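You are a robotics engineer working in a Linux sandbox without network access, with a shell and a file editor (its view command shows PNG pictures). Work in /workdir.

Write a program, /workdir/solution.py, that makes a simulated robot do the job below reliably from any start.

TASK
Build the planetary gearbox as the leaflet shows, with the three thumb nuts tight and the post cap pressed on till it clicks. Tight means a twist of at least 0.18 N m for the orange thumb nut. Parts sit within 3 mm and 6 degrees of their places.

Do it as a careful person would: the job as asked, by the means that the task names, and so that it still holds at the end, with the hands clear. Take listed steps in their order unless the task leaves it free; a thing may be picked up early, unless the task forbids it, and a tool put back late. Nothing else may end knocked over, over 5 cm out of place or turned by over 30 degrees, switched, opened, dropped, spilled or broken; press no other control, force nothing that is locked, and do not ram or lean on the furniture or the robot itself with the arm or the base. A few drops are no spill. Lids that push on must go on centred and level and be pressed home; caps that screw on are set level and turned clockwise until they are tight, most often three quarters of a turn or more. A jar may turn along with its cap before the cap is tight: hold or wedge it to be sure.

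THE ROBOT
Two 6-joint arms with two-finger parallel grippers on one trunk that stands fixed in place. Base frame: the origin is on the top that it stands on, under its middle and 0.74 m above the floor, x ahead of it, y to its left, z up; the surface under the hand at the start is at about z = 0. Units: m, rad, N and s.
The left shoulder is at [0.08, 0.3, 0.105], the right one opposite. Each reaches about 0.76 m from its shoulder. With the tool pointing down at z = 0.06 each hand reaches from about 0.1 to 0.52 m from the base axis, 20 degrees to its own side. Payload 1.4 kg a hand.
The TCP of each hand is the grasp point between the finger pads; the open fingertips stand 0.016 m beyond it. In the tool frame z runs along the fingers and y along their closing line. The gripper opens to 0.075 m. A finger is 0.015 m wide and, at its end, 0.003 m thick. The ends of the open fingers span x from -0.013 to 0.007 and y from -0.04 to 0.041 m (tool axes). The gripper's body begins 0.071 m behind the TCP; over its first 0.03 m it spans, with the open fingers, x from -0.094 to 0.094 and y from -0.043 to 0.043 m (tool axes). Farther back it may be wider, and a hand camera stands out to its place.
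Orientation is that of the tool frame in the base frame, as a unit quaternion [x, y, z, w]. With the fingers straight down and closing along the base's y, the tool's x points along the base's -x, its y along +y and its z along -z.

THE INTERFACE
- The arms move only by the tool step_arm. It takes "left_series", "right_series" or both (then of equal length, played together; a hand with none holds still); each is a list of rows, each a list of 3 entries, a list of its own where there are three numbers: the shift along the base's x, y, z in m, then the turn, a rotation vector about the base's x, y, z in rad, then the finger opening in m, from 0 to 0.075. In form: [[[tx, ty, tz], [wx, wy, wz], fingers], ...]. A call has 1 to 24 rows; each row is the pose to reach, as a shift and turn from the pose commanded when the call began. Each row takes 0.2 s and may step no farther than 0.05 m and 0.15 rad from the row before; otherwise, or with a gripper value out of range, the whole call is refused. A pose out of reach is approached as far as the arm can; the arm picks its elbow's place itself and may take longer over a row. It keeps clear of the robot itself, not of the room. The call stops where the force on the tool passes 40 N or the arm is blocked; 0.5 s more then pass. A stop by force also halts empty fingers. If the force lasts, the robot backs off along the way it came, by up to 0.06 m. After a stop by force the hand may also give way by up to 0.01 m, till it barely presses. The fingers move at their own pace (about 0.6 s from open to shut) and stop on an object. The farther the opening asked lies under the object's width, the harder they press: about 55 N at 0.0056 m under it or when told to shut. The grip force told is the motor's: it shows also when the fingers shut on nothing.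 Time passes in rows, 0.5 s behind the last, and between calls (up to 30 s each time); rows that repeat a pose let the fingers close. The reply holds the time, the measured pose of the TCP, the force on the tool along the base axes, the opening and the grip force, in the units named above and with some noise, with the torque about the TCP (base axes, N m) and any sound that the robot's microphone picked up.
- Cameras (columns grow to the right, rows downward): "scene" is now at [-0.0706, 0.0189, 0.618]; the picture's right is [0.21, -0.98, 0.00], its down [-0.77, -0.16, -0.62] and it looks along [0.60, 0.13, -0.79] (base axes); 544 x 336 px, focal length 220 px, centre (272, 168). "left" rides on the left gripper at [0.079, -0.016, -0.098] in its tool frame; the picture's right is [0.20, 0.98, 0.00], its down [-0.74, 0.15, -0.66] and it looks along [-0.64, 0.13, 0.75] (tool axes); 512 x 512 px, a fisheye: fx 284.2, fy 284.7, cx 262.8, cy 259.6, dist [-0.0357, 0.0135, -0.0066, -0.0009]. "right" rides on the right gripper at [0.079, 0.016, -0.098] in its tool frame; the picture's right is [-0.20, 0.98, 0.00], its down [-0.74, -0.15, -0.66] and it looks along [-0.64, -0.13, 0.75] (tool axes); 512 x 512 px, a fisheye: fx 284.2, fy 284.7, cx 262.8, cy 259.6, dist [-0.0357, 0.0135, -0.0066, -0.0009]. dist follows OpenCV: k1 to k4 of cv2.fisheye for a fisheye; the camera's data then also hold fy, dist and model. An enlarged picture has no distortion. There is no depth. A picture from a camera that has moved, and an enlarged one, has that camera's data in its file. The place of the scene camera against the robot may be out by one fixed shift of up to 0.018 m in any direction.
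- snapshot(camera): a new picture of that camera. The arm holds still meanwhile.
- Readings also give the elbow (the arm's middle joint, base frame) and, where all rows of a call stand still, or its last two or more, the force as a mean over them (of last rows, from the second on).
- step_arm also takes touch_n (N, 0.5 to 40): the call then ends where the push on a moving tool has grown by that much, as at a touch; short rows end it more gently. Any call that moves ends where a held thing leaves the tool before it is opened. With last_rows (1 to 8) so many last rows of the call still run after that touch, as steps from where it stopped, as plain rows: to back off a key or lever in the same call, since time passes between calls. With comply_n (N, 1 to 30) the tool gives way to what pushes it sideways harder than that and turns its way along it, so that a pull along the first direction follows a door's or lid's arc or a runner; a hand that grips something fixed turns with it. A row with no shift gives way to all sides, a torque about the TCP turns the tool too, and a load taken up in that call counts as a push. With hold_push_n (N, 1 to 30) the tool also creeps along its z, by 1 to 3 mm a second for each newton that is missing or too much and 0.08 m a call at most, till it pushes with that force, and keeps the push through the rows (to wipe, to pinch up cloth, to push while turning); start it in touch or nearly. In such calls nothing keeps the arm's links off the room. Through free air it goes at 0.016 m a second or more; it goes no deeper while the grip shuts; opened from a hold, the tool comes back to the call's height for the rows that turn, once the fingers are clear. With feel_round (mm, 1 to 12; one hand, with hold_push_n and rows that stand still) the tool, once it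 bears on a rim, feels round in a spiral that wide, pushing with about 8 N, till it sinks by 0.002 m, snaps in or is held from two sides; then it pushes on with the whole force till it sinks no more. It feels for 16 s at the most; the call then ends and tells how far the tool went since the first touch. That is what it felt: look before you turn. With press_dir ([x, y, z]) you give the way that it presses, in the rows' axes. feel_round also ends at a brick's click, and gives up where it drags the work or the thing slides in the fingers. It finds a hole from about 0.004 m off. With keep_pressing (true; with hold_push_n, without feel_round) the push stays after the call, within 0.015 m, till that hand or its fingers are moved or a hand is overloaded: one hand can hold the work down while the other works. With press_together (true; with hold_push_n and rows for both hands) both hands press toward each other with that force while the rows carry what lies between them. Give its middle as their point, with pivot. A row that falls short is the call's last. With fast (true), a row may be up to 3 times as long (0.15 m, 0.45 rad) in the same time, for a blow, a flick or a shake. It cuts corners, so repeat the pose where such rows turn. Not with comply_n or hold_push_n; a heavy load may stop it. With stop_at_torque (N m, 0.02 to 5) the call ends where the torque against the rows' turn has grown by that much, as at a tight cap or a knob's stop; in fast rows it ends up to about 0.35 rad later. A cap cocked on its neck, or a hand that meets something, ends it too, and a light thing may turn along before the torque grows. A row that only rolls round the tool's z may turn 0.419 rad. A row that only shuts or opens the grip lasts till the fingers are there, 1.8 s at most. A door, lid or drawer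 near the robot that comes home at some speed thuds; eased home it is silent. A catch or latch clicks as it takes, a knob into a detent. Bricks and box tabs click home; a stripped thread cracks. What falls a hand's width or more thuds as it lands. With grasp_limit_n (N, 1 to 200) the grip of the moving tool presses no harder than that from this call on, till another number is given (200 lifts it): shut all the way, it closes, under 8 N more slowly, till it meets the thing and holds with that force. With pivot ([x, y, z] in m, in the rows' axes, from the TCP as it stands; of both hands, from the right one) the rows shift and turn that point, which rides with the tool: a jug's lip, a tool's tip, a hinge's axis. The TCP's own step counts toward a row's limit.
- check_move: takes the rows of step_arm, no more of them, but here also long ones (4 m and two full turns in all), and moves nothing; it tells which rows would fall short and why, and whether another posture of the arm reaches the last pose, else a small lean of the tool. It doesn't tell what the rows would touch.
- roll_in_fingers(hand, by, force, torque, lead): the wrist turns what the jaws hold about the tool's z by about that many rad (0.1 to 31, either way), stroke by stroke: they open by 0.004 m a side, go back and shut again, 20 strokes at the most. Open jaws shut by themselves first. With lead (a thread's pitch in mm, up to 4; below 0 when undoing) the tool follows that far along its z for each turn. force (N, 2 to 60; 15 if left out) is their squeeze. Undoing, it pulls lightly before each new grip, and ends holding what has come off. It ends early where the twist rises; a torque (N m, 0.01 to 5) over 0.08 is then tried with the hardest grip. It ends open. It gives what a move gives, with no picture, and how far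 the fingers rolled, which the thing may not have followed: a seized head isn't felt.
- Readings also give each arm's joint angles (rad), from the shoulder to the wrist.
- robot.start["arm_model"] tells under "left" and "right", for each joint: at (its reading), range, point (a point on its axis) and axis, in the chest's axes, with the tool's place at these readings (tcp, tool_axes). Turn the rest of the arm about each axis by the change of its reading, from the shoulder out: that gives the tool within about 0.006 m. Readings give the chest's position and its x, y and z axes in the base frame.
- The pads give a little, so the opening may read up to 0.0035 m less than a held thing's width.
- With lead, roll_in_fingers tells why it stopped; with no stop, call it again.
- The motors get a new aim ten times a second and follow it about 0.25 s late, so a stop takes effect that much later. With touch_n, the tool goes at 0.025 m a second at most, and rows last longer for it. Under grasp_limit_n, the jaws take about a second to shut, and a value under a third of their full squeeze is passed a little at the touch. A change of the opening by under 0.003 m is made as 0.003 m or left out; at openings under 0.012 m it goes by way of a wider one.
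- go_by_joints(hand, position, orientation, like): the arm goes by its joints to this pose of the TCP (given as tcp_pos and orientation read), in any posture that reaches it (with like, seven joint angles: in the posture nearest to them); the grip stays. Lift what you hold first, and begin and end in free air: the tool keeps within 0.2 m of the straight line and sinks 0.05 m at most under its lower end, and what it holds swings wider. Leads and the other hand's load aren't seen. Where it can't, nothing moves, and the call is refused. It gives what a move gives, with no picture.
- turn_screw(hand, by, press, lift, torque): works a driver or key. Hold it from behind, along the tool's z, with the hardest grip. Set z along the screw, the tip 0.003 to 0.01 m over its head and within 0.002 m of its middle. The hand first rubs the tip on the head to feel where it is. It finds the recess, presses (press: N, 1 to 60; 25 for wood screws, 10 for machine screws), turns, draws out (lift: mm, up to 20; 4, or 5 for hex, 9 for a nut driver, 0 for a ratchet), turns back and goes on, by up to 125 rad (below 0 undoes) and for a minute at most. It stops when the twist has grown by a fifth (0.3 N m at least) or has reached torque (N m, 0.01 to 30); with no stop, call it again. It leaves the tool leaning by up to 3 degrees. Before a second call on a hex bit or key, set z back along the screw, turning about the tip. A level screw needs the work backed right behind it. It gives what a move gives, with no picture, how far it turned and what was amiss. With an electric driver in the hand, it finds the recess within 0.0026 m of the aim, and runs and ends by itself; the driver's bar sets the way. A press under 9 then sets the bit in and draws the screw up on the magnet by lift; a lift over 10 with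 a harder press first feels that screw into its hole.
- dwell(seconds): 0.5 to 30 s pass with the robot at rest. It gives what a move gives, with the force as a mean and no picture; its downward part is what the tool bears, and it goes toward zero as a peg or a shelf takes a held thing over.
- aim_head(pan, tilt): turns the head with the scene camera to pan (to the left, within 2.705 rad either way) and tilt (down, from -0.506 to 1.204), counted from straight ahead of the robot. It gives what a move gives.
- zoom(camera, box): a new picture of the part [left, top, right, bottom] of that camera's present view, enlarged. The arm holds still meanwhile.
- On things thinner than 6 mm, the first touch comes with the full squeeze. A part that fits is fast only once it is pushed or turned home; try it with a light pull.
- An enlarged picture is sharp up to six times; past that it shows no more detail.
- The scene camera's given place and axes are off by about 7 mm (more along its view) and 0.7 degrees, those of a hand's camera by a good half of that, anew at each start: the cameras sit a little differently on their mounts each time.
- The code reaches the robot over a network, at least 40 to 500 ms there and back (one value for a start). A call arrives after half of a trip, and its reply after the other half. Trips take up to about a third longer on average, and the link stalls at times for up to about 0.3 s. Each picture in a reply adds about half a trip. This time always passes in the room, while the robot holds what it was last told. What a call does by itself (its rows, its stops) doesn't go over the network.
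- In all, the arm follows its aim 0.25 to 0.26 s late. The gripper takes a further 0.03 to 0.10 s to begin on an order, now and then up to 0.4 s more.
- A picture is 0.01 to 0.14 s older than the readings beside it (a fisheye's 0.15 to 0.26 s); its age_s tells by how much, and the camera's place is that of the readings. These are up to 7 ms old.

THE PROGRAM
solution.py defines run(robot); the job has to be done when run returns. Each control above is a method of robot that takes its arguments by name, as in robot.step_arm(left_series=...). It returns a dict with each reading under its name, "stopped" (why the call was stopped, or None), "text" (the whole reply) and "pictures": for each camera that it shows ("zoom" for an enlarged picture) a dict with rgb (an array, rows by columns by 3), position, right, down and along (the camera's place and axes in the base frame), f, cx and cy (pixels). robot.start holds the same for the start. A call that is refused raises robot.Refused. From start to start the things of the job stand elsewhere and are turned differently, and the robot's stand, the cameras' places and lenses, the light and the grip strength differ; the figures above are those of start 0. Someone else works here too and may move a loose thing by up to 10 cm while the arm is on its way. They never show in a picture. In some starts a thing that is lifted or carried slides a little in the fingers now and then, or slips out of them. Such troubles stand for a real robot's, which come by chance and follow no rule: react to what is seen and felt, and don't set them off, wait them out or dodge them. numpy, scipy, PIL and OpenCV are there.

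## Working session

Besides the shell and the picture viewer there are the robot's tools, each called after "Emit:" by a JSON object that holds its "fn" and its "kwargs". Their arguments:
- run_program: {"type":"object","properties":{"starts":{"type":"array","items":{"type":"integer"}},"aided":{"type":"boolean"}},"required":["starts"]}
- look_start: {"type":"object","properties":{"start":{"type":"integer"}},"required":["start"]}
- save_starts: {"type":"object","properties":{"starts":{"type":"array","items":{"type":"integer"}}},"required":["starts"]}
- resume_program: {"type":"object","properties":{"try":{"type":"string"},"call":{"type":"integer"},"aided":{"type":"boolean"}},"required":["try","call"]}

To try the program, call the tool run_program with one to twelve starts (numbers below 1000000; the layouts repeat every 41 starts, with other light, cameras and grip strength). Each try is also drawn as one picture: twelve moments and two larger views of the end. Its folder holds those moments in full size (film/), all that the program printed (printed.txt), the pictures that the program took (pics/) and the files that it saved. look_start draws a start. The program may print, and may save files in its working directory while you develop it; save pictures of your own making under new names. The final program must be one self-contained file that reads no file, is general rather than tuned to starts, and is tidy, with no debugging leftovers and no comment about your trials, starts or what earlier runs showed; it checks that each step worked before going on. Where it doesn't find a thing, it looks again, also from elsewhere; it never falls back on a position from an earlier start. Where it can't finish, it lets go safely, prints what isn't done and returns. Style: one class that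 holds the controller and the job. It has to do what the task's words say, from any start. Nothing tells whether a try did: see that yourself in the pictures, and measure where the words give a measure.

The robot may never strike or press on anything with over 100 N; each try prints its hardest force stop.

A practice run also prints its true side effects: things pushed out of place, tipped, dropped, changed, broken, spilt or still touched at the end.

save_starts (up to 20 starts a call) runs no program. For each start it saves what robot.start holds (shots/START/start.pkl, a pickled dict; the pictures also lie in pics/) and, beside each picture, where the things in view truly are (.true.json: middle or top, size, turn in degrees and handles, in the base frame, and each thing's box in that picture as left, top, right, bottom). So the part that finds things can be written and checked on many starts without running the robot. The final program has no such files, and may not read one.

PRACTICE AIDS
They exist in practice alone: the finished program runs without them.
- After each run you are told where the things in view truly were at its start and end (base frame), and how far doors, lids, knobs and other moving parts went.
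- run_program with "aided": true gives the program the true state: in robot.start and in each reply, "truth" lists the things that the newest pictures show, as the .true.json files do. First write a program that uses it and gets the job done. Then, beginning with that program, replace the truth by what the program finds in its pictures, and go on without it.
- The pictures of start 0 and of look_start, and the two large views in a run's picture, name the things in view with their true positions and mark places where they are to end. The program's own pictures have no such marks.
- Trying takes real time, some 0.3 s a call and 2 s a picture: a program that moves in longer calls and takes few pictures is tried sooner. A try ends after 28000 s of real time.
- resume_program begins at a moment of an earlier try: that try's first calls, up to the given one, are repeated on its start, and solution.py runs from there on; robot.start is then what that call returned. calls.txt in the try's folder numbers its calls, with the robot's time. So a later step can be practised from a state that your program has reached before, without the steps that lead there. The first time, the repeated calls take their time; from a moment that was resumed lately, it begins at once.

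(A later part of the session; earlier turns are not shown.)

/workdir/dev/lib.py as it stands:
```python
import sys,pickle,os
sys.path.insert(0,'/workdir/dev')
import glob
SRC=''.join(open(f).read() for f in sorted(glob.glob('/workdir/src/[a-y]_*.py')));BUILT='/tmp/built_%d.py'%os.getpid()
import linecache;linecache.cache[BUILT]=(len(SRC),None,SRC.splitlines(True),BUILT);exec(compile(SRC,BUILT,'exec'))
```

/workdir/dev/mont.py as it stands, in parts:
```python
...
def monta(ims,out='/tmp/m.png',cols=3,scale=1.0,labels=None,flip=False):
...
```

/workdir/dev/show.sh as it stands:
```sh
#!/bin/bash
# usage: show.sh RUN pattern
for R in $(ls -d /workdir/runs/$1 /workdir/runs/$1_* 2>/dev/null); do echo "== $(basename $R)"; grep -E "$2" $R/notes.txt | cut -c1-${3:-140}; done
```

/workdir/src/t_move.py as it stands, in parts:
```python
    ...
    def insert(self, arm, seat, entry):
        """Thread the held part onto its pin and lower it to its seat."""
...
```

```bash
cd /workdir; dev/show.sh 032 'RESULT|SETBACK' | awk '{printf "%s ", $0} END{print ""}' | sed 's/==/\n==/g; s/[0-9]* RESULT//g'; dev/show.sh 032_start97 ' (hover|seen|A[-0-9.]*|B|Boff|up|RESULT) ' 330
```

```text
== 032_start87  0 True  1 True  2 True  3 True  4 True  5 True  6 False  7 True  8 False  9 False  10 True  11 True 
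== 032_start88  0 True  1 True  2 True  3 True  4 True  5 True  6 False  7 False  8 False  9 False  10 True  11 False 
== 032_start97  0 True  1 True  2 True  3 True  4 True  5 True  6 False  7 False  8 False  9 False  10 False  11 False 
== 032_start97
83 hover h 2.6 [0.1 0.5 14.6|-0.2 0.4 -0.1] [0.2, -1.1, 0.8] T 385 188 82 t1
86 seen h 3.3 [-0.6 -1.1 15.3|-0.3 0.6 0.0]  T 385 188 81 t1
87 A2 h 0.8 [0.2 -0.0 12.8|-0.1 0.4 0.1] [2.0, -1.3, 0.1] T 386 188 79 t0
88 A0.5 h -1.4 [-0.2 -0.3 10.6|-0.1 0.4 0.1] [3.0, -0.6, 1.2] T 386 189 77 t0
89 A-1.5 h -3.8 [-0.5 0.4 8.2|-0.1 0.4 0.1] [1.6, -0.4, 0.4] T 385 189 75 t0
89 RESULT 0 True
90 up h 8.3 [-1.5 0.5 20.3|0.1 0.6 0.1]  T 384 189 86 t1
91 up h 28.7 [-2.2 0.6 40.7|0.2 0.5 -0.5]  T 384 190 107 t1
99 hover h 3.4 [0.9 -0.2 15.4|0.0 0.2 -0.0] [1.4, -0.4, 0.9] T 290 235 82 t0
102 seen h 3.6 [1.5 -0.2 15.6|-0.1 -0.1 0.0]  T 290 235 82 t0
103 A2 h 1.6 [-0.0 -0.5 13.6|0.0 0.4 -0.1] [1.2, 0.1, 1.0] T 289 236 80 t0
104 A0.5 h 0.4 [-0.1 0.8 12.4|-0.0 0.3 0.2] [1.5, 0.1, 0.9] T 288 236 78 t0
105 A-1.5 h -2.0 [0.0 0.4 10.0|-0.1 0.1 0.1] [2.7, -0.1, 0.2] T 289 236 76 t0
106 A-3.5 h -4.9 [0.3 0.0 7.1|-0.1 -0.1 0.1] [1.7, 0.3, 1.0] T 289 235 73 t0
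106 RESULT 1 True
107 up h 8.4 [-1.4 0.9 20.4|-0.1 0.1 0.1]  T 287 236 86 t0
108 up h 27.6 [-1.2 -0.0 39.6|0.1 0.4 -0.3]  T 287 236 106 t0
116 hover h 2.4 [0.8 0.5 14.4|-0.0 0.1 0.1] [2.0, -0.8, -0.4] T 297 129 81 t0
119 seen h 2.6 [0.2 0.2 14.6|0.0 -0.1 -0.0]  T 297 129 81 t0
120 A2 h 2.3 [0.4 0.1 14.3|-0.1 0.1 0.0] [1.3, -1.2, -0.3] T 297 129 81 t0
121 A0.5 h 1.3 [-1.1 0.0 13.3|-0.1 -0.2 -0.2] [2.3, -0.8, -0.6] T 296 129 80 t0
122 A-1.5 h -0.8 [-1.1 -0.9 11.2|-0.1 -0.4 -0.3] [-0.5, 0.0, 1.1] T 297 128 78 t1
123 A-3.5 h -3.6 [-1.1 -0.6 8.4|-0.1 -0.4 -0.3] [1.2, -0.4, 0.7] T 296 128 75 t1
123 RESULT 2 True
124 up h 9.2 [-2.0 0.5 21.2|0.2 -0.1 -0.2]  T 295 129 87 t0
125 up h 28.0 [-1.4 0.5 40.0|0.1 0.0 -0.1]  T 295 129 107 t0
133 hover h 2.1 [0.2 0.8 14.1|-0.4 0.3 0.6] [-1.8, 1.1, -1.3] T 386 188 81 t0
136 seen h 2.7 [0.4 -0.4 14.7|-0.4 0.1 -0.0]  T 386 188 81 t0
137 A2 h 1.8 [1.1 -0.7 13.8|-0.4 0.1 0.1] [1.5, -0.6, -0.5] T 387 188 80 t0
138 A0.5 h 0.7 [-0.4 -1.4 12.7|-0.4 0.1 0.2] [2.6, -1.1, 0.5] T 386 188 79 t0
139 A-1.5 h -1.5 [-0.9 -1.0 10.5|-0.4 0.0 0.2] [1.6, 0.2, -0.2] T 385 189 77 t0
140 A-3.5 h -2.7 [-0.9 -0.6 9.3|-0.4 0.0 0.3] [2.1, 0.0, 0.0] T 385 189 76 t0
140 RESULT 3 True
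141 up h 11.4 [-0.6 -0.8 23.4|-0.4 0.1 0.4]  T 385 188 90 t0
142 up h 27.3 [-0.6 0.0 39.3|0.0 0.2 0.2]  T 385 189 106 t0
150 hover h 3.1 [-0.3 0.0 15.1|0.0 -0.0 -0.6] [1.0, -0.7, 0.4] T 289 236 81 t0
153 seen h 3.1 [-0.2 0.5 15.1|-0.0 -0.2 0.0]  T 289 236 81 t0
154 A2 h 0.5 [-0.2 0.5 12.5|-0.0 0.0 -0.1] [-1.2, 0.2, 0.1] T 288 236 79 t0
155 A0.5 h 0.0 [-0.0 -0.1 12.0|-0.0 -0.0 -0.2] [0.0, -0.1, 0.3] T 289 235 78 t0
156 A-1.5 h -1.9 [0.0 0.3 10.1|0.1 -0.0 -0.2] [0.0, 1.0, 0.7] T 289 235 76 t0
157 A-3.5 h -3.4 [-0.1 -0.4 8.6|0.2 -0.2 -0.4] [0.9, 0.1, 1.1] T 289 235 75 t0
157 RESULT 4 True
158 up h 11.9 [-0.8 -0.7 23.9|0.0 -0.4 -0.4]  T 288 235 90 t1
159 up h 28.9 [0.1 -0.3 40.9|-0.2 -0.1 0.2]  T 288 235 107 t0
167 hover h 1.3 [-0.7 0.7 13.3|-0.1 0.0 0.6] [2.2, -0.7, 0.2] T 296 129 80 t0
170 seen h 1.5 [-0.8 0.4 13.5|-0.1 -0.1 -0.0]  T 296 129 80 t0
171 A2 h 1.4 [-0.6 0.3 13.4|-0.2 0.1 0.0] [-1.0, 0.9, -1.6] T 296 129 80 t0
172 A0.5 h 1.0 [-0.4 -0.2 13.0|-0.2 0.0 -0.1] [-0.4, 0.3, 0.4] T 297 128 80 t0
173 A-1.5 h 0.0 [0.9 -0.1 12.0|-0.3 -0.1 0.2] [-0.4, 0.6, 0.6] T 297 128 79 t1
174 A-3.5 h -2.7 [0.2 0.4 9.3|-0.1 0.0 0.2] [1.0, -0.2, 0.7] T 297 128 76 t0
174 RESULT 5 True
175 up h 11.7 [-1.2 1.3 23.7|-0.3 -0.3 0.0]  T 296 129 90 t1
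176 up h 29.7 [-1.4 0.1 41.7|-0.1 -0.1 0.0]  T 295 128 108 t0
184 hover h 3.0 [1.1 -0.0 15.0|-0.1 -0.2 0.2] [0.4, -0.2, 1.5] T 386 187 81 t0
187 seen h 2.8 [0.9 -1.3 14.8|-0.2 -0.3 0.0]  T 386 187 81 t0
189 Boff h 2.4 [2.8 -1.0 14.4|-0.1 -0.2 0.1] [-1.7, 0.5, -0.4] T 388 188 81 t0
190 B text 24 ['t: 290.8', 'the left tool went since the first touch: [0.0003, -0.0001, 0.0]'] None
190 B h -1.0 [2.3 -1.8 11.0|-0.2 -0.0 0.2] [1.6, -0.9, 9.0] T 388 188 78 t0
190 RESULT 6 False
191 up h 12.2 [5.2 -2.4 24.2|-0.4 -0.7 0.3]  T 390 187 90 t1
192 up h 26.4 [3.0 -0.7 38.4|-0.3 -0.3 0.3]  T 388 188 104 t0
200 hover h 3.0 [0.5 0.4 15.0|-0.8 -0.8 0.6] [0.0, 0.0, 1.0] T 289 235 81 t1
203 seen h 3.4 [0.9 -0.7 15.4|-0.8 -1.0 0.0]  T 290 235 81 t1
205 Boff h 2.0 [1.3 1.9 14.0|-0.8 -0.8 0.6] [0.7, 0.0, 0.5] T 290 238 80 t1
206 B text 25 ['t: 328.6', 'the left tool went since the first touch: [0.0003, -0.0001, 0.0]'] None
206 B h -0.8 [1.6 1.7 11.2|0.0 -0.9 1.3] [-2.1, -1.0, 7.1] T 290 238 78 t1
206 RESULT 7 False
207 up h 12.3 [3.7 1.0 24.3|-0.3 -1.5 1.4]  T 293 238 90 t2
208 up h 25.7 [1.9 -2.1 37.7|-0.6 -0.5 -0.1]  T 291 235 104 t1
216 hover h 2.8 [-0.7 0.4 14.8|-0.4 -0.3 -0.0] [2.1, -1.8, -0.4] T 296 129 81 t1
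219 seen h 2.8 [-0.8 0.2 14.8|-0.4 -0.6 -0.0]  T 296 129 81 t1
221 Boff h 1.7 [-0.5 2.8 13.7|-0.4 -0.5 0.3] [2.4, -1.7, 0.3] T 295 130 80 t1
222 B text 24 ['t: 366.4', 'the left tool went since the first touch: [-0.0001, -0.0004, 0.0]'] None
222 B h -1.4 [-1.2 2.5 10.6|-0.5 -1.2 -0.0] [-1.7, 0.8, 7.5] T 295 130 78 t2
222 RESULT 8 False
223 up h 10.9 [0.6 1.8 22.9|-0.5 -1.4 0.1]  T 297 130 89 t2
224 up h 27.2 [1.2 -0.4 39.2|-0.2 0.0 0.2]  T 298 128 106 t0
232 hover h 2.5 [0.4 -0.1 14.5|-0.1 -0.2 0.4] [1.9, -0.6, 0.3] T 386 188 81 t0
235 seen h 2.4 [0.5 -1.2 14.4|-0.2 -0.3 -0.0]  T 386 188 80 t0
237 Boff h 1.0 [-3.0 -0.3 13.0|-0.2 -0.0 0.5] [3.5, -1.1, 0.4] T 383 189 79 t0
238 B text 24 ['t: 404.3', 'the left tool went since the first touch: [0.0004, -0.0001, 0.0]'] None
238 B h -1.1 [-3.6 -0.2 10.9|0.7 -0.7 1.0] [2.1, -1.2, 9.3] T 382 189 78 t1
238 RESULT 9 False
239 up h 10.9 [-1.7 -1.4 22.9|0.2 -1.1 1.0]  T 384 188 89 t1
240 up h 27.6 [1.8 -2.0 39.6|-0.8 -0.2 0.2]  T 387 187 106 t1
248 hover h 2.9 [0.2 0.5 14.9|-1.0 -0.7 0.7] [0.8, -0.4, 0.7] T 289 236 81 t1
251 seen h 2.9 [-0.1 0.0 14.9|-0.9 -0.8 0.0]  T 289 236 81 t1
253 Boff h 2.1 [-1.0 -3.5 14.1|-0.9 -0.5 0.1] [-0.8, 0.4, 0.1] T 288 233 81 t1
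254 B text 24 ['t: 442.2', 'the left tool went since the first touch: [0.0, -0.0003, 0.0]'] None
254 B h -1.3 [0.1 -3.4 10.7|-1.2 -1.3 0.4] [1.2, -0.1, 11.2] T 289 232 78 t2
254 RESULT 10 False
255 up h 12.4 [0.6 -3.5 24.4|-1.2 -1.4 0.5]  T 289 232 90 t2
256 up h 26.0 [-0.0 -1.5 38.0|-0.5 0.4 0.4]  T 288 233 105 t1
264 hover h 3.2 [0.0 0.5 15.2|-0.3 -0.3 0.2] [2.0, -0.2, 0.6] T 297 129 81 t0
267 seen h 3.2 [-0.1 0.5 15.2|-0.3 -0.5 -0.0]  T 297 129 81 t0
269 Boff h 1.2 [1.5 -1.8 13.2|-0.4 -0.3 -0.2] [-2.3, 1.6, -1.6] T 299 127 80 t1
270 B text 24 ['t: 479.5', 'the left tool went since the first touch: [-0.0002, -0.0004, 0.0]'] None
270 B h -1.3 [2.8 -2.4 10.7|0.0 -1.1 -0.7] [0.4, -1.0, 9.6] T 300 126 78 t1
270 RESULT 11 False
271 up h 10.2 [4.7 -1.1 22.2|-0.1 -1.0 -0.4]  T 302 127 88 t1
272 up h 28.2 [1.4 0.1 40.2|-0.3 -0.1 0.4]  T 298 129 107 t0
```

```bash
cd /workdir; ls runs/031_start87/pics | wc -l; ls runs/031_start87/pics | tr '\n' ' ' | cut -c1-1500; echo; dev/show.sh 031_start87 '.' 130 | awk '$1>=440 && $1<=520'; ls runs/031_start82/pics; cat src/f_grid.py | sed -n '/def log_colours/,$p'
```

```text
524
000_left.json 000_left.png 000_right.json 000_right.png 000_scene.json 000_scene.png 005_scene.json 005_scene.png 009_left.json 009_left.png 014_left.json 014_left.png 019_left.json 019_left.png 024_left.json 024_left.png 029_left.json 029_left.png 033_left.json 033_left.png 037_left.json 037_left.png 041_left.json 041_left.png 045_left.json 045_left.png 050_left.json 050_left.png 054_left.json 054_left.png 058_left.json 058_left.png 062_left.json 062_left.png 063_zoom.json 063_zoom.png 064_zoom.json 064_zoom.png 065_zoom.json 065_zoom.png 066_zoom.json 066_zoom.png 068_zoom.json 068_zoom.png 069_zoom.json 069_zoom.png 070_zoom.json 070_zoom.png 071_zoom.json 071_zoom.png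 072_zoom.json 072_zoom.png 073_zoom.json 073_zoom.png 077_left.json 077_left.png 078_zoom.json 078_zoom.png 079_zoom.json 079_zoom.png 080_zoom.json 080_zoom.png 081_zoom.json 081_zoom.png 082_zoom.json 082_zoom.png 087_left.json 087_left.png 088_zoom.json 088_zoom.png 095_zoom.json 095_zoom.png 096_left.json 096_left.png 097_zoom.json 097_zoom.png 098_zoom.json 098_zoom.png 113_zoom.json 113_zoom.png 114_zoom.json 114_zoom.png 120_zoom.json 120_zoom.png 121_zoom.json 121_zoom.png 160_zoom.json 160_zoom.png 161_zoom.json 161_zoom.png 194_zoom.json 194_zoom.png 195_left.json 195_left.png 211_zoom.json 211_zoom.png 212_zoom.json 212_zoom.png 218_zoom.json 218_zoom.png 219_zoom.json 219_zoom.png 248_zoom.json 248_zoom.png 249_zoom.json 249_zoom.png 266_zoom.json 266_zoom.png 267_left.json 267_left.png 280_zoom.

446 examine planet  (535.9 429.0 0.0 y16.1 t0.0) 0.1083  0.07035
447 examine planet  (535.9 428.8 -0.0 y16.0 t0.0) 0.1056  0.07563
458 examine planet  (306.3 541.4 0.0 y19.1 t0.0) 0.5138  0.4175
458 plan planet left 0.9855 (320.6 219.9 26.5 y51.8 t0.0)
463 SETBACK the planet is not where it was
470 examine planet  (534.6 13.9 0.0 y25.0 t0.0) 0.15  0.1125
475 examine planet  (307.6 540.8 0.0 y19.3 t0.0) 0.5385  0.4465
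475 plan planet left 0.9808 (320.6 219.9 26.5 y51.8 t0.0)
479 SETBACK the planet is not where it was
489 examine planet  (307.8 541.0 0.0 y19.2 t0.0) 0.5131  0.4337
489 plan planet left 0.9815 (320.6 219.9 26.5 y51.8 t0.0)
493 SETBACK the planet is not where it was
503 examine planet  (307.9 541.0 0.0 y19.2 t0.0) 0.4856  0.4273
504 examine planet  (535.1 427.4 -0.0 y-1.4 t0.0) 0.105  0.07948
504 plan planet left 0.9816 (320.6 219.9 26.5 y51.8 t0.0)
508 SETBACK the planet is not where it was
515 examine planet  (307.6 539.2 -0.0 y19.1 t0.0) 0.535  0.4243
515 plan planet left 0.9786 (320.6 219.9 26.5 y51.8 t0.0)
519 SETBACK the planet is not where it was
000_left.json
000_left.png
000_right.json
000_right.png
000_scene.json
000_scene.png
005_scene.json
005_scene.png
007_scene.json
007_scene.png
009_scene.json
009_scene.png
def log_colours(picture, blur):
    return np.log(cv2.GaussianBlur(picture['rgb'].astype(np.float32), (0, 0), blur) + 4)


def mat_tint(picture, frame):
    """The logarithm of the blue mat's colour in a picture, or None if it hardly shows."""
    pixels = np.mgrid[:picture['rgb'].shape[1]:3, :picture['rgb'].shape[0]:3].reshape(2, -1).T
    x, y, _ = on_plane(frame, rays(picture, pixels)).T
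    shades = log_colours(picture, 2)[pixels[:, 1], pixels[:, 0]]
    blueness = shades[:, 2] - shades[:, 0]
    shades = shades[(x > 0.15) & (x < 0.47) & (np.abs(y) < 0.4) & (blueness > 0.1) & (blueness < 0.6) & (shades[:, 1] > 4)]
    return np.median(shades, 0) if len(shades) > 300 else None


def mat_pixels(picture, tint):
    shades = log_colours(picture, 2) - tint
    blueness = shades[..., 2] - shades[..., 0]
    return (blueness > -0.12) & (blueness < 0.25) & (shades[..., 1] > -0.8)


def mat_edges(views, tint):
    """The near, far and left edge of the mat and its right end, by the votes of some views; None if it is not found."""
    xs, ys = np.arange(0.0, 0.7, 0.003), np.arange(-0.4, 0.9, 0.003)
    ground = np.stack(np.broadcast_arrays(xs[:, None], ys, 0.0), -1)
    votes, seen = np.zeros((2, len(xs), len(ys)))
    for view in views:
        shown = in_view(view, ground)
        if view.picture.get('model') == 'fisheye':
            shown &= in_clear_view(apply(inverse(view.frame), ground), 0.55)
        votes += shown * sample(mat_pixels(view.picture, tint).astype(np.float32), pixels_of(view, ground))
        seen += shown
    middle = np.abs(ys) < 0.33
    rows = votes[:, middle].sum(1) / (seen[:, middle].sum(1) + 20) > 0.3
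    columns = votes[rows].sum(0) / (seen[rows].sum(0) + 20) > 0.3
    if rows.sum() < 60 or not columns.any():
        return None
    left = ys[columns].max()
    return SimpleNamespace(near=xs[rows].min(), far=xs[rows].max(), left=left, right=left - MAT_LENGTH)


def in_clear_view(points, farthest):
    """Whether points in a hand camera's frame are near enough and show ahead of the fingers."""
    return (unit(points)[..., 2] > 0.7) & (points[..., 1] < 0.05 * points[..., 2]) & (np.linalg.norm(points, axis=-1) < farthest)


def grid_ridges(picture, tint):
    """Pixels on the mat's pale lines, with the lines' normals and strengths."""
    shade = cv2.GaussianBlur(picture['rgb'][..., :2].astype(np.float32).sum(2), (0, 0), 1)
    x, y = cv2.Sobel(shade, -1, 1, 0) / 8, cv2.Sobel(shade, -1, 0, 1) / 8
    xx, yy, xy = (cv2.Sobel(shade, -1, *order) / 4 for order in ((2, 0), (0, 2), (1, 1)))
    spread = np.hypot((xx - yy) / 2, xy)
    across, along = spread - (xx + yy) / 2, spread + (xx + yy) / 2
    normals = polar(1, np.arctan2(2 * xy, xx - yy) / 2 + np.pi / 2)
    shift = (x * normals[..., 0] + y * normals[..., 1]) / np.maximum(across, 1e-3)
    on_mat = cv2.erode(mat_pixels(picture, tint).astype(np.uint8), np.ones((7, 7))) > 0
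    found = on_mat & (across > 2) & (np.abs(along) < 0.3 * across) & (np.abs(shift) < 0.5)
    return np.argwhere(found)[:, ::-1] + normals[found] * shift[found, None], normals[found], across[found]


def on_plane(frame, directions, height=0.0):
    """Where rays of a camera meet a level plane."""
    ways = directions @ frame[:3, :3].T
    return frame[:3, 3] + ways * (height - frame[2, 3]) / np.minimum(ways[..., 2:], -0.02)


def level_by_lines(frame, planes, weights, widths):
    """Turn a camera so that each line's plane of sight holds the x or the y axis. Also tells which."""
    for width in [*widths, None]:
        normals = planes @ frame[:3, :3].T
        runs = np.argmin(np.abs(normals[:, :2]), 1)
        misses = np.abs(normals[:, :2]).min(1) * np.sign(normals[np.arange(len(runs)), runs])
        if width is None:
            return frame, runs, np.abs(misses) < 0.12
        slopes = np.cross(normals, np.eye(3)[runs])
        weighted = slopes * (weights * np.exp(-(misses / width) ** 2))[:, None]
        frame = nudged(frame, np.r_[0, 0, 0, -np.linalg.solve(weighted.T @ slopes + np.eye(3), weighted.T @ misses)])


def camera_by_grid(picture, frame, span, askew=False):
    """The camera's pose by the grid between two values of y, up to whole bold squares; None if too little shows."""
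    tint = mat_tint(picture, frame)
    if tint is None:
        return None
    pixels, normals, strength = grid_ridges(picture, tint)
    sight, beside = rays(picture, pixels), rays(picture, pixels + normals)
    ground = on_plane(frame, sight)
    use = ((sight @ frame[2, :3]) < -0.4) & (ground[:, 1] > span[0]) & (ground[:, 1] < span[1])
    if use.sum() < 800:
        return None
    sight, beside, strength = sight[use], beside[use], strength[use]
    planes = unit(np.cross(sight, rays(picture, pixels + normals[:, ::-1] * [-1, 1])[use]))
    widths = np.repeat([0.2, 0.1, 0.06, 0.04, 0.04], 3) if askew else []
    frame, runs, use = level_by_lines(frame, planes, np.minimum(strength, 8), widths)
    sight, beside, strength, axis = sight[use], beside[use], strength[use], 1 - runs[use]
    rows = np.arange(len(axis))
    slant = (on_plane(frame, sight) - frame[:3, 3])[:, :2] / frame[2, 3]
    apart = np.linalg.norm(slant - np.median(slant, 0), axis=1)
    heights = frame[2, 3] + np.arange(-0.04, 0.04, 0.0004)
    waves = np.exp(2j * np.pi / GRID_PITCH * np.outer(heights, slant[rows, axis]) - (apart / 0.35) ** 2)
    waves = np.stack([waves[:, axis == k].sum(1) for k in (0, 1)], 1)
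    best = np.argmax(np.abs(waves).sum(1))
    phase = wrapped(-np.angle(waves[best]) / (2 * np.pi) * GRID_PITCH - frame[:2, 3], GRID_PITCH)
    frame = nudged(frame, np.r_[phase, heights[best] + GRID_HEIGHT - frame[2, 3], 0, 0, 0])
    for radius in np.repeat([0.3, 0.5, 0.8, 1.2, 3, 3], 3):
        ground = on_plane(frame, sight, GRID_HEIGHT)
        pixel = np.abs(on_plane(frame, beside, GRID_HEIGHT) - ground)[rows, axis] + 1e-5
        misses = wrapped(ground[rows, axis], GRID_PITCH) / pixel
        reach = ground - frame[:3, 3]
        slopes = np.eye(3)[axis] - UP * (reach[rows, axis] / reach[:, 2])[:, None]
        slopes = np.c_[slopes, np.cross(reach, slopes)] / pixel[:, None]
        use = (apart < radius) & (pixel < 0.0017)
        weighted = slopes * (use / (1 + (misses / 0.4) ** 2))[:, None]
        frame = nudged(frame, -np.linalg.solve(weighted.T @ slopes + 1e3 * np.eye(6), weighted.T @ misses))
    if min(np.sum(use & (axis == k)) for k in (0, 1)) < 200 or np.mean(np.abs(misses[use]) < 0.5) < 0.7:
        return None
    number = np.rint(ground[rows, axis] / GRID_PITCH).astype(int) % GRID_BOLD
    for k in (0, 1):
        lines = use & (axis == k)
        bold = np.bincount(number[lines], strength[lines], GRID_BOLD) / (np.bincount(number[lines], None, GRID_BOLD) + 9)
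        frame[k, 3] -= wrapped(np.argmax(bold), GRID_BOLD) * GRID_PITCH
    return frame


# ---------------------------------------------------------------- an arm's true pose
# Its errors: joint offsets (6), joint gains (6), shift and lean of the foot (6), camera mount (6), wrist length (1).

ERROR_DOUBT = np.r_[0.02, 0.03, 0.03, 0.06, 0.04, 0.04, 0.003, 0.005, 0.005, 0.005, 0.008, 0.005,
                    0.05, 0.05, 0.01, 0.02, 0.03, 1e-5, 0.003, 0.003, 0.006, 0.01, 0.01, 0.01, 0.002]
USUAL_ANGLES = np.array([0.0, 0.3, 1.5, 1.1, 0.0, 0.0])


def corrected(arm, errors):
    """The arm as it truly is."""
    shape = SimpleNamespace(**{**vars(arm), 'wrist': arm.wrist + errors[24]})
    shape.offset, shape.gain = errors[:6] - errors[6:12] * USUAL_ANGLES, 1 + errors[6:12]
    shape.stand = pose(arm.foot + errors[12:15], turn(errors[15:18])) @ pose(-arm.foot)
    shape.camera = arm.camera @ pose(errors[18:21], turn(errors[21:24]))
    shape.errors = errors
    return shape


def true_tool(shape, angles):
    return shape.stand @ forward(shape, angles * shape.gain + shape.offset)


def angles_for(shape, tool, margin=0.04):
    """The readings at which the tool truly has this pose, or None if they are not within the limits."""
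    angles = backward(shape, inverse(shape.stand) @ tool)
    if angles is None:
        return None
    angles = (angles - shape.offset) / shape.gain
    return angles if joint_room(shape, angles) > margin else None


def joint_room(shape, angles):
    """How far the nearest joint is from its limit or the elbow from being stretched."""
    return min(np.min(angles - shape.low), np.min(shape.high - angles), angles[2] - 0.25)


def fit_errors(arm, sightings, errors):
    """Errors that explain pairs of readings and camera poses by the grid, and the median miss in mm."""
    def misses(scaled, period=GRID_PITCH * GRID_BOLD):
        shape = corrected(arm, scaled * ERROR_DOUBT)
        back = inverse(shape.camera)
        steps = np.array([difference(seen @ back, true_tool(shape, angles)) for angles, seen in sightings])
        if period:
            steps[:, :2] = wrapped(steps[:, :2], period)
        return steps

    def solve(scaled, scale):
        def residuals(values):
            steps = misses(values) / scale
            return np.r_[(steps / (1 + np.sum(steps ** 2, 1, keepdims=True) / 20) ** 0.4).ravel(), values]
        return least_squares(residuals, scaled, max_nfev=25).x

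    scaled = errors / ERROR_DOUBT
    if not errors.any():
        scaled = solve(scaled, np.array([1e3, 1e3, 0.002, 0.006, 0.006, 0.006]))
        waves = np.exp(2j * np.pi * misses(scaled)[:, :2] / (GRID_PITCH * GRID_BOLD)).mean(0)
        scaled[12:14] += np.angle(waves) / (2 * np.pi) * GRID_PITCH * GRID_BOLD / ERROR_DOUBT[12:14]
        scaled = solve(scaled, np.array([0.002, 0.002, 0.001, 0.004, 0.004, 0.004]))
    scaled = solve(scaled, np.array([0.0005, 0.0005, 0.0003, 0.0015, 0.0015, 0.002]))
    return scaled * ERROR_DOUBT, np.median(np.linalg.norm(misses(scaled)[:, :3], axis=1)) / MM
```

```bash
cd /workdir; dev/show.sh 031_start85 'plan |CHECK|SETB|on pin|swing|jam|examine planet' 130; awk '$1>=528 && $1<=580' runs/031_start85/notes.txt | cut -c1-130;  awk '$1>=460 && $1<=502' runs/031_start97/notes.txt | cut -c1-130
```

```text
== 031_start85
56 examine planet  (544.5 274.5 0.0 y11.4 t0.0) 0.1331  0.03664
63 examine planet  (170.1 474.4 0.0 y21.5 t0.0) 0.5835  0.3295
65 examine planet  (160.7 346.0 0.0 y9.5 t0.0) 0.6167  0.4511
74 examine planet  (99.3 584.2 0.0 y24.2 t0.0) 0.6038  0.4867
75 CHECKPOINT bearing t= 95.5 real 88 cpu 7.391
77 plan bearing left 0.06811 (305.0 329.8 10.0 y-14.6 t0.0)
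132 on pin bearing  (304.0 329.7 10.5 y-89.3 t0.1) 0.7027  [-0.1 0.0 0.2|-0.1 0.0 0.1]
132 CHECKPOINT carrier t= 182.5 real 193.2 cpu 8.834
136 plan carrier left 0.4505 (304.1 329.6 19.0 y30.6 t0.0)
150 SETBACK the carrier slipped out of the fingers
160 plan carrier left 0.7224 (304.1 329.6 19.0 y30.6 t0.0)
212 on pin carrier  (304.6 328.6 19.6 y-91.2 t0.3) 0.739  [0.3 -0.6 0.5|-0.1 0.3 -1.7]
212 CHECKPOINT ring t= 293 real 308.4 cpu 11.72
237 plan ring left 0.4823 (304.3 329.1 10.0 y30.5 t0.0)
267 jam 0.06761
300 on pin ring  (304.9 329.6 10.3 y-89.3 t0.1) 0.6773  [0.4 0.4 0.3|-0.1 0.0 -0.0]
300 CHECKPOINT planet t= 420.3 real 492.2 cpu 14.61
390 plan planet left 1.834 (274.4 328.8 26.5 y-149.3 t0.0)
394 examine planet  (158.5 345.5 0.0 y9.9 t0.0) 0.5328  0.4219
413 swing carrier  (305.1 328.5 19.4 y-91.1 t0.4) 0.7435  [-0.0 0.1 -0.0|-0.0 0.0 0.2]
419 swing carrier  (304.9 329.1 19.5 y-91.0 t0.1) 0.7072  [0.2 -0.4 0.0|-0.0 0.0 -0.0]
441 on pin planet  (274.4 329.1 22.8 y-84.9 t0.1) 0.4244  [0.3 0.2 -3.7|-0.0 0.0 4.4]
441 CHECKPOINT planet t= 507.2 real 616.9 cpu 18.54
467 plan planet left 0.1271 (319.5 303.4 26.5 y-29.3 t0.0)
472 examine planet  (170.3 474.4 0.0 y21.8 t0.0) 0.5863  0.3894
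488 swing carrier  (304.8 328.9 19.6 y-91.5 t0.0) 0.741  [0.5 0.1 0.0|0.0 -0.0 -0.4]
494 swing carrier  (304.6 328.7 19.6 y-91.2 t0.0) 0.711  [0.3 -0.1 0.0|-0.0 0.0 0.4]
516 on pin planet  (319.5 302.2 24.7 y-83.8 t0.3) 0.5018  [-0.3 -0.8 -2.0|0.3 -0.1 5.8]
516 CHECKPOINT planet t= 589.5 real 711.9 cpu 21.27
517 plan planet left 0.2591 (319.4 355.1 26.5 y0.4 t0.0)
520 examine planet  (99.8 584.5 0.0 y24.2 t0.0) 0.5973  0.5152
534 swing carrier  (304.2 328.7 19.6 y-91.7 t0.0) 0.7249  [-0.3 -0.3 -0.0|0.0 0.0 -0.5]
540 swing carrier  (303.9 329.2 20.0 y-91.6 t0.0) 0.681  [-0.3 -0.1 -0.0|0.0 -0.0 -0.1]
564 on pin planet  (319.2 354.2 26.5 y-89.6 t0.0) 0.3  None
588 examine planet  (542.0 119.0 -0.0 y4.6 t0.0) 0.127  0.05172
713 examine planet  (520.0 -231.6 0.0 y19.1 t0.0) 0.175  0.08372
739 CHECKPOINT END t= 989 real 1070 cpu 35.35
528 at pick planet [0.0 -0.9 -0.4|-0.1 -0.1 0.1]
529 width planet -0.0013
533 base base  (304.2 329.0 0.1 y-89.6 t0.0) 0.7309  [-0.3 0.1 0.1|0.0 0.0 0.0]
534 held planet  (318.4 354.2 109.1 y1.3 t0.3) 0.5568  [-0.9 -0.1 0.5|-0.1 -0.1 0.1]
534 fine base  (304.5 329.0 0.1 y-89.5 t0.0) 0.5404  [0.3 -0.0 0.0|0.0 0.0 0.0]
534 swing carrier  (304.2 328.7 19.6 y-91.7 t0.0) 0.7249  [-0.3 -0.3 -0.0|0.0 0.0 -0.5]
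539 base base  (304.2 329.4 0.4 y-89.3 t0.0) 0.7706  [-0.1 0.4 0.4|-0.0 -0.0 0.2]
540 held planet  (320.3 354.8 64.7 y4.9 t0.1) 0.6065  [-0.2 -0.1 0.3|0.1 -0.0 -0.1]
540 fine base  (304.2 329.3 0.4 y-89.3 t0.0) 0.7631  [-0.0 -0.1 0.0|0.0 -0.0 -0.0]
540 swing carrier  (303.9 329.2 20.0 y-91.6 t0.0) 0.681  [-0.3 -0.1 -0.0|0.0 -0.0 -0.1]
542 feel 4 0.003385 [-0.3 0.3 -0.6|-0.0 0.1 -0.0] [1.8, 1.1, 0.5]
543 feel 2.5 0.002802 [-0.6 1.0 0.3|0.0 -0.0 0.1] [1.0, 0.1, 0.3]
544 feel 0.7 -0.0003365 [-0.0 -1.8 -1.0|0.1 0.3 -0.5] [1.7, 1.4, 0.5]
545 feel -1.1 -0.001469 [-0.4 -1.4 -0.4|-0.1 -0.2 -0.2] [0.3, 0.3, 0.9]
546 feel -2.8 -0.00195 [0.7 -2.1 0.9|-0.3 -0.2 -0.2] [1.9, 0.6, -0.5]
547 feel -4 -0.004162 [0.8 -1.5 -0.2|-0.3 -0.1 -0.2] [1.7, 0.4, 0.7]
548 lower 0.01784 [0.4 -1.7 -0.3|-0.3 -0.1 -0.2] [1.8, 0.4, 1.6] 0
549 lower 0.01536 [0.8 -1.9 0.2|-0.3 -0.2 -0.2] [-0.9, -0.5, 0.8] 0
550 lower 0.01353 [0.3 -1.4 1.4|-0.3 -0.0 -0.2] [-0.1, 0.0, 0.7] 0
551 lower 0.01083 [-0.2 -1.3 1.4|-0.4 -0.0 -0.1] [0.2, -0.8, 0.5] 0
552 lower 0.008024 [-0.2 -1.1 1.3|-0.4 0.1 -0.1] [-0.9, -0.4, -0.4] 0
553 lower 0.006313 [0.3 -1.9 2.4|-0.4 0.2 -0.2] [0.6, 0.9, 0.7] 0
554 lower 0.003815 [0.1 -2.1 1.6|-0.4 0.2 -0.3] [-0.4, 0.7, 1.0] 0
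555 lower 0.001536 [-0.3 -2.0 1.8|-0.4 0.1 -0.2] [0.9, 0.3, 1.1] 0
556 lower 4.943e-05 [-0.4 -1.3 2.6|-0.3 0.0 -0.1] [1.5, 1.2, 9.6] 0
562 base base  (304.4 328.1 0.0 y-89.6 t0.0) 0.7053  [0.2 -1.3 0.0|-0.0 0.0 -0.3]
564 on pin planet  (319.2 354.2 26.5 y-89.6 t0.0) 0.3  None
460 base base  (320.6 183.9 0.4 y-85.9 t0.0) 0.6726  [-0.8 -1.2 0.4|-0.0 -0.0 -0.1]
461 held planet  (290.8 183.8 64.8 y5.7 t0.2) 0.6653  [-0.0 -0.0 0.1|-0.0 -0.1 -0.1]
461 fine base  (320.4 183.7 0.4 y-85.9 t0.0) 0.8005  [-0.1 -0.2 -0.0|-0.0 -0.0 -0.0]
461 swing carrier  (320.6 183.4 19.8 y-86.7 t0.0) 0.834  [0.2 -0.3 0.0|0.0 -0.0 -0.0]
463 feel 4 0.002947 [0.9 -0.6 -1.1|0.1 -0.1 0.1] [0.3, -0.1, -0.5]
464 feel 2.5 0.002248 [0.6 0.0 -0.3|0.0 -0.1 0.2] [1.5, -0.7, 0.1]
465 feel 0.7 0.0006302 [0.0 -0.1 -0.1|-0.0 -0.2 0.1] [-0.4, 0.5, -0.3]
466 feel -1.1 -0.001301 [0.1 -1.0 -0.2|-0.4 -0.4 -0.0] [2.1, -1.0, -0.7]
467 feel -2.8 -0.003302 [0.3 -2.4 -0.5|-0.4 -0.2 0.1] [1.8, 0.3, -0.3]
468 lower 0.0185 [-0.5 -1.8 0.0|-0.3 -0.2 0.1] [1.8, -0.7, -0.5] 0
469 lower 0.0169 [-0.3 -2.4 1.4|-0.4 -0.2 -0.0] [0.1, -0.4, 0.9] 0
470 lower 0.0142 [-0.7 -2.0 1.4|-0.4 -0.2 0.1] [1.7, -0.6, 7.5] 0
471 lower 0.01361 [-0.9 -2.0 3.5|-0.4 -0.0 0.1] [-1.5, 0.8, 12.4] 0
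473 lower 0.01378 [-1.2 -1.9 3.8|-0.6 -0.3 0.4] [1.0, -0.2, 12.5] 0
473 jam 0.01378
478 base base  (320.7 184.3 0.2 y-85.9 t0.0) 0.667  [0.1 0.4 0.2|-0.0 -0.0 0.0]
479 held planet  (289.7 182.1 65.4 y5.4 t0.1) 0.6689  [-0.1 0.0 0.1|0.0 0.1 0.0]
479 fine base  (320.7 184.2 0.2 y-85.9 t0.0) 0.7613  [0.0 -0.0 -0.0|-0.0 0.0 -0.0]
479 swing carrier  (320.7 184.4 19.6 y-81.7 t0.0) 0.8159  [-0.1 0.1 -0.0|-0.0 0.0 5.0]
481 feel 4 0.004444 [1.0 0.0 0.4|-0.2 -0.2 0.4] [-1.9, 1.2, -0.9]
482 feel 2.5 0.001443 [-0.9 -0.6 -1.1|-0.1 -0.0 0.3] [1.6, 0.3, 0.3]
483 feel 0.7 0.0004314 [-0.8 -0.3 -0.3|-0.2 -0.2 0.3] [0.5, 0.2, -0.2]
484 feel -1.1 -0.001773 [-0.8 -1.3 -0.7|-0.3 -0.0 0.2] [0.9, -0.4, -0.4]
485 feel -2.8 -0.003571 [-0.7 -1.1 -0.8|-0.3 -0.0 0.2] [-0.9, 0.7, 0.5]
486 lower 0.01931 [-1.3 -0.4 0.5|-0.4 -0.3 0.3] [1.8, -0.8, 0.1] 0
487 lower 0.01831 [-1.7 -1.1 0.8|-0.4 -0.2 0.2] [0.5, 0.7, 1.2] 0
488 lower 0.01511 [-1.2 -1.1 0.7|-0.4 -0.1 0.2] [-0.6, 0.1, 0.8] 0
489 lower 0.01313 [-1.3 0.4 1.7|-0.3 -0.1 0.5] [-0.2, 0.1, 2.9] 0
490 lower 0.01025 [-2.3 0.9 1.2|-0.1 0.1 0.4] [-0.9, 1.4, 7.6] 0
491 lower 0.006249 [-1.7 1.0 0.1|-0.0 -0.1 1.0] [-0.3, 0.9, 1.2] 0
492 lower 0.002951 [-1.7 1.1 -0.2|0.0 -0.1 0.9] [1.1, 1.3, 1.0] 0
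493 lower 0.000866 [-1.1 1.7 0.7|0.1 -0.1 0.9] [0.0, 0.2, 1.4] 0
494 lower -0.0001447 [-1.7 1.5 2.7|0.0 -0.1 0.8] [0.0, -0.6, 10.2] 0
500 base base  (321.5 184.8 0.1 y-85.8 t0.0) 0.6926  [0.7 0.5 0.1|-0.0 -0.0 0.1]
502 on pin planet  (291.5 181.8 27.0 y-62.2 t0.2) 0.5205  [0.1 -0.8 0.5|-0.0 -0.2 23.5]
502 CHECKPOINT planet t= 798.7 real 933.2 cpu 19.86
```

```bash
cd /workdir; python dev/fits.py 031_start85 441,516,563,564 4 0.7 2>/dev/null || python dev/fits.py 031_start85 441,516,564 3 0.8; cp /tmp/m.png /tmp/m1.png; ls runs/031_start87/pics | grep png | awk -F_ '$1>=455 && $1<=495' | tr '\n' ' '; python - <<'E'
import sys;sys.path.insert(0,'/workdir/dev')
from mont import monta
import cv2,glob
fs=['runs/031_start82/pics/%s_scene.png'%n for n in ('000','005','007','009')]
monta([cv2.imread(f)[...,::-1] for f in fs],cols=2,labels=fs,scale=1)
E
cp /tmp/m.png /tmp/m2.png
```

```text
458_zoom.png 459_zoom.png 465_zoom.png 466_zoom.png 487_zoom.png 488_zoom.png 491_left.png 495_left.png 
```

View /tmp/m1.png

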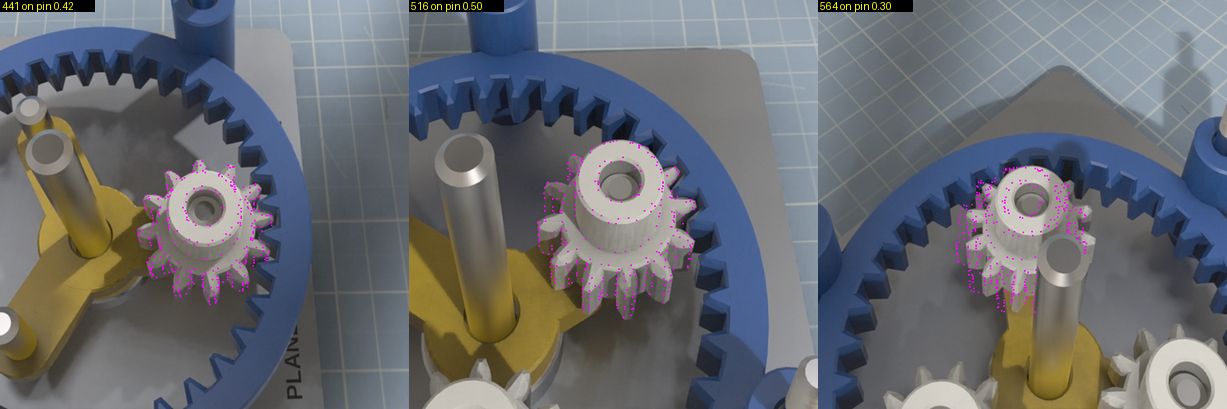

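View /tmp/m2.png

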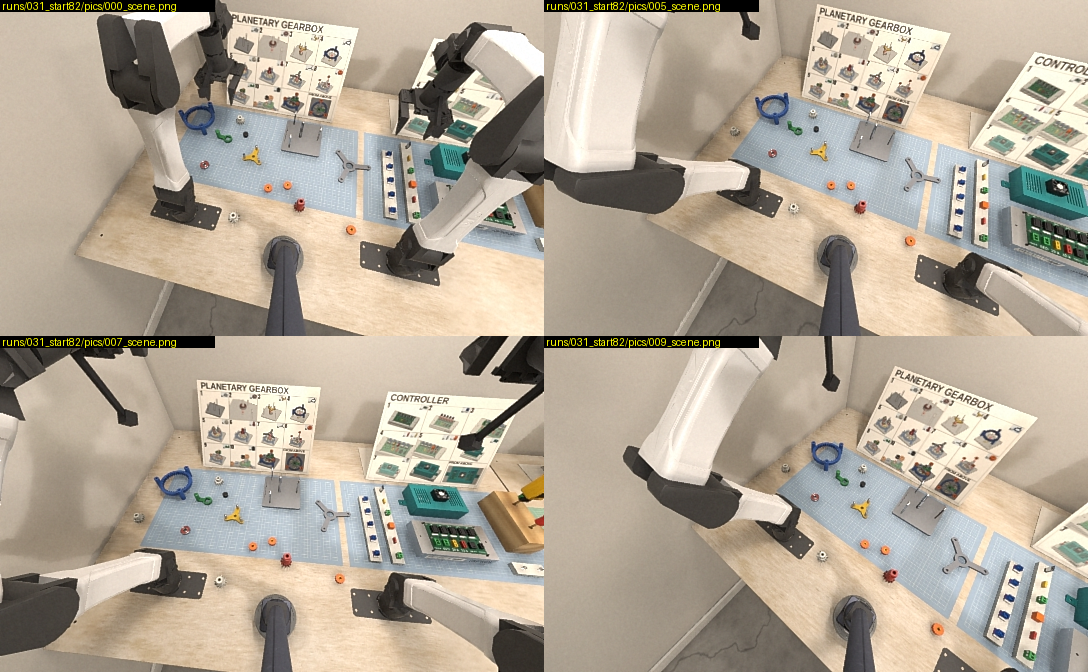

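Emit:
{"fn": "save_starts", "kwargs": {"starts": [82,123,124,125,126,127,128,129,130,131,132,133,134,135,136,137,138,164,165,166]}}

```text
shots/82: start.pkl, pics/000_scene.true.json, pics/000_right.true.json, pics/000_left.true.json
shots/123: start.pkl, pics/000_scene.true.json, pics/000_right.true.json, pics/000_left.true.json
shots/124: start.pkl, pics/000_scene.true.json, pics/000_right.true.json, pics/000_left.true.json
shots/125: start.pkl, pics/000_scene.true.json, pics/000_right.true.json, pics/000_left.true.json
shots/126: start.pkl, pics/000_scene.true.json, pics/000_right.true.json, pics/000_left.true.json
shots/127: start.pkl, pics/000_scene.true.json, pics/000_right.true.json, pics/000_left.true.json
shots/128: start.pkl, pics/000_scene.true.json, pics/000_right.true.json, pics/000_left.true.json
shots/129: start.pkl, pics/000_scene.true.json, pics/000_right.true.json, pics/000_left.true.json
shots/130: start.pkl, pics/000_scene.true.json, pics/000_right.true.json, pics/000_left.true.json
shots/131: start.pkl, pics/000_scene.true.json, pics/000_right.true.json, pics/000_left.true.json
shots/132: start.pkl, pics/000_scene.true.json, pics/000_right.true.json, pics/000_left.true.json
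shots/133: start.pkl, pics/000_scene.true.json, pics/000_right.true.json, pics/000_left.true.json
shots/134: start.pkl, pics/000_scene.true.json, pics/000_right.true.json, pics/000_left.true.json
shots/135: start.pkl, pics/000_scene.true.json, pics/000_right.true.json, pics/000_left.true.json
shots/136: start.pkl, pics/000_scene.true.json, pics/000_right.true.json, pics/000_left.true.json
shots/137: start.pkl, pics/000_scene.true.json, pics/000_right.true.json, pics/000_left.true.json
shots/138: start.pkl, pics/000_scene.true.json, pics/000_right.true.json, pics/000_left.true.json
shots/164: start.pkl, pics/000_scene.true.json, pics/000_right.true.json, pics/000_left.true.json
shots/165: start.pkl, pics/000_scene.true.json, pics/000_right.true.json, pics/000_left.true.json
shots/166: start.pkl, pics/000_scene.true.json, pics/000_right.true.json, pics/000_left.true.json
```

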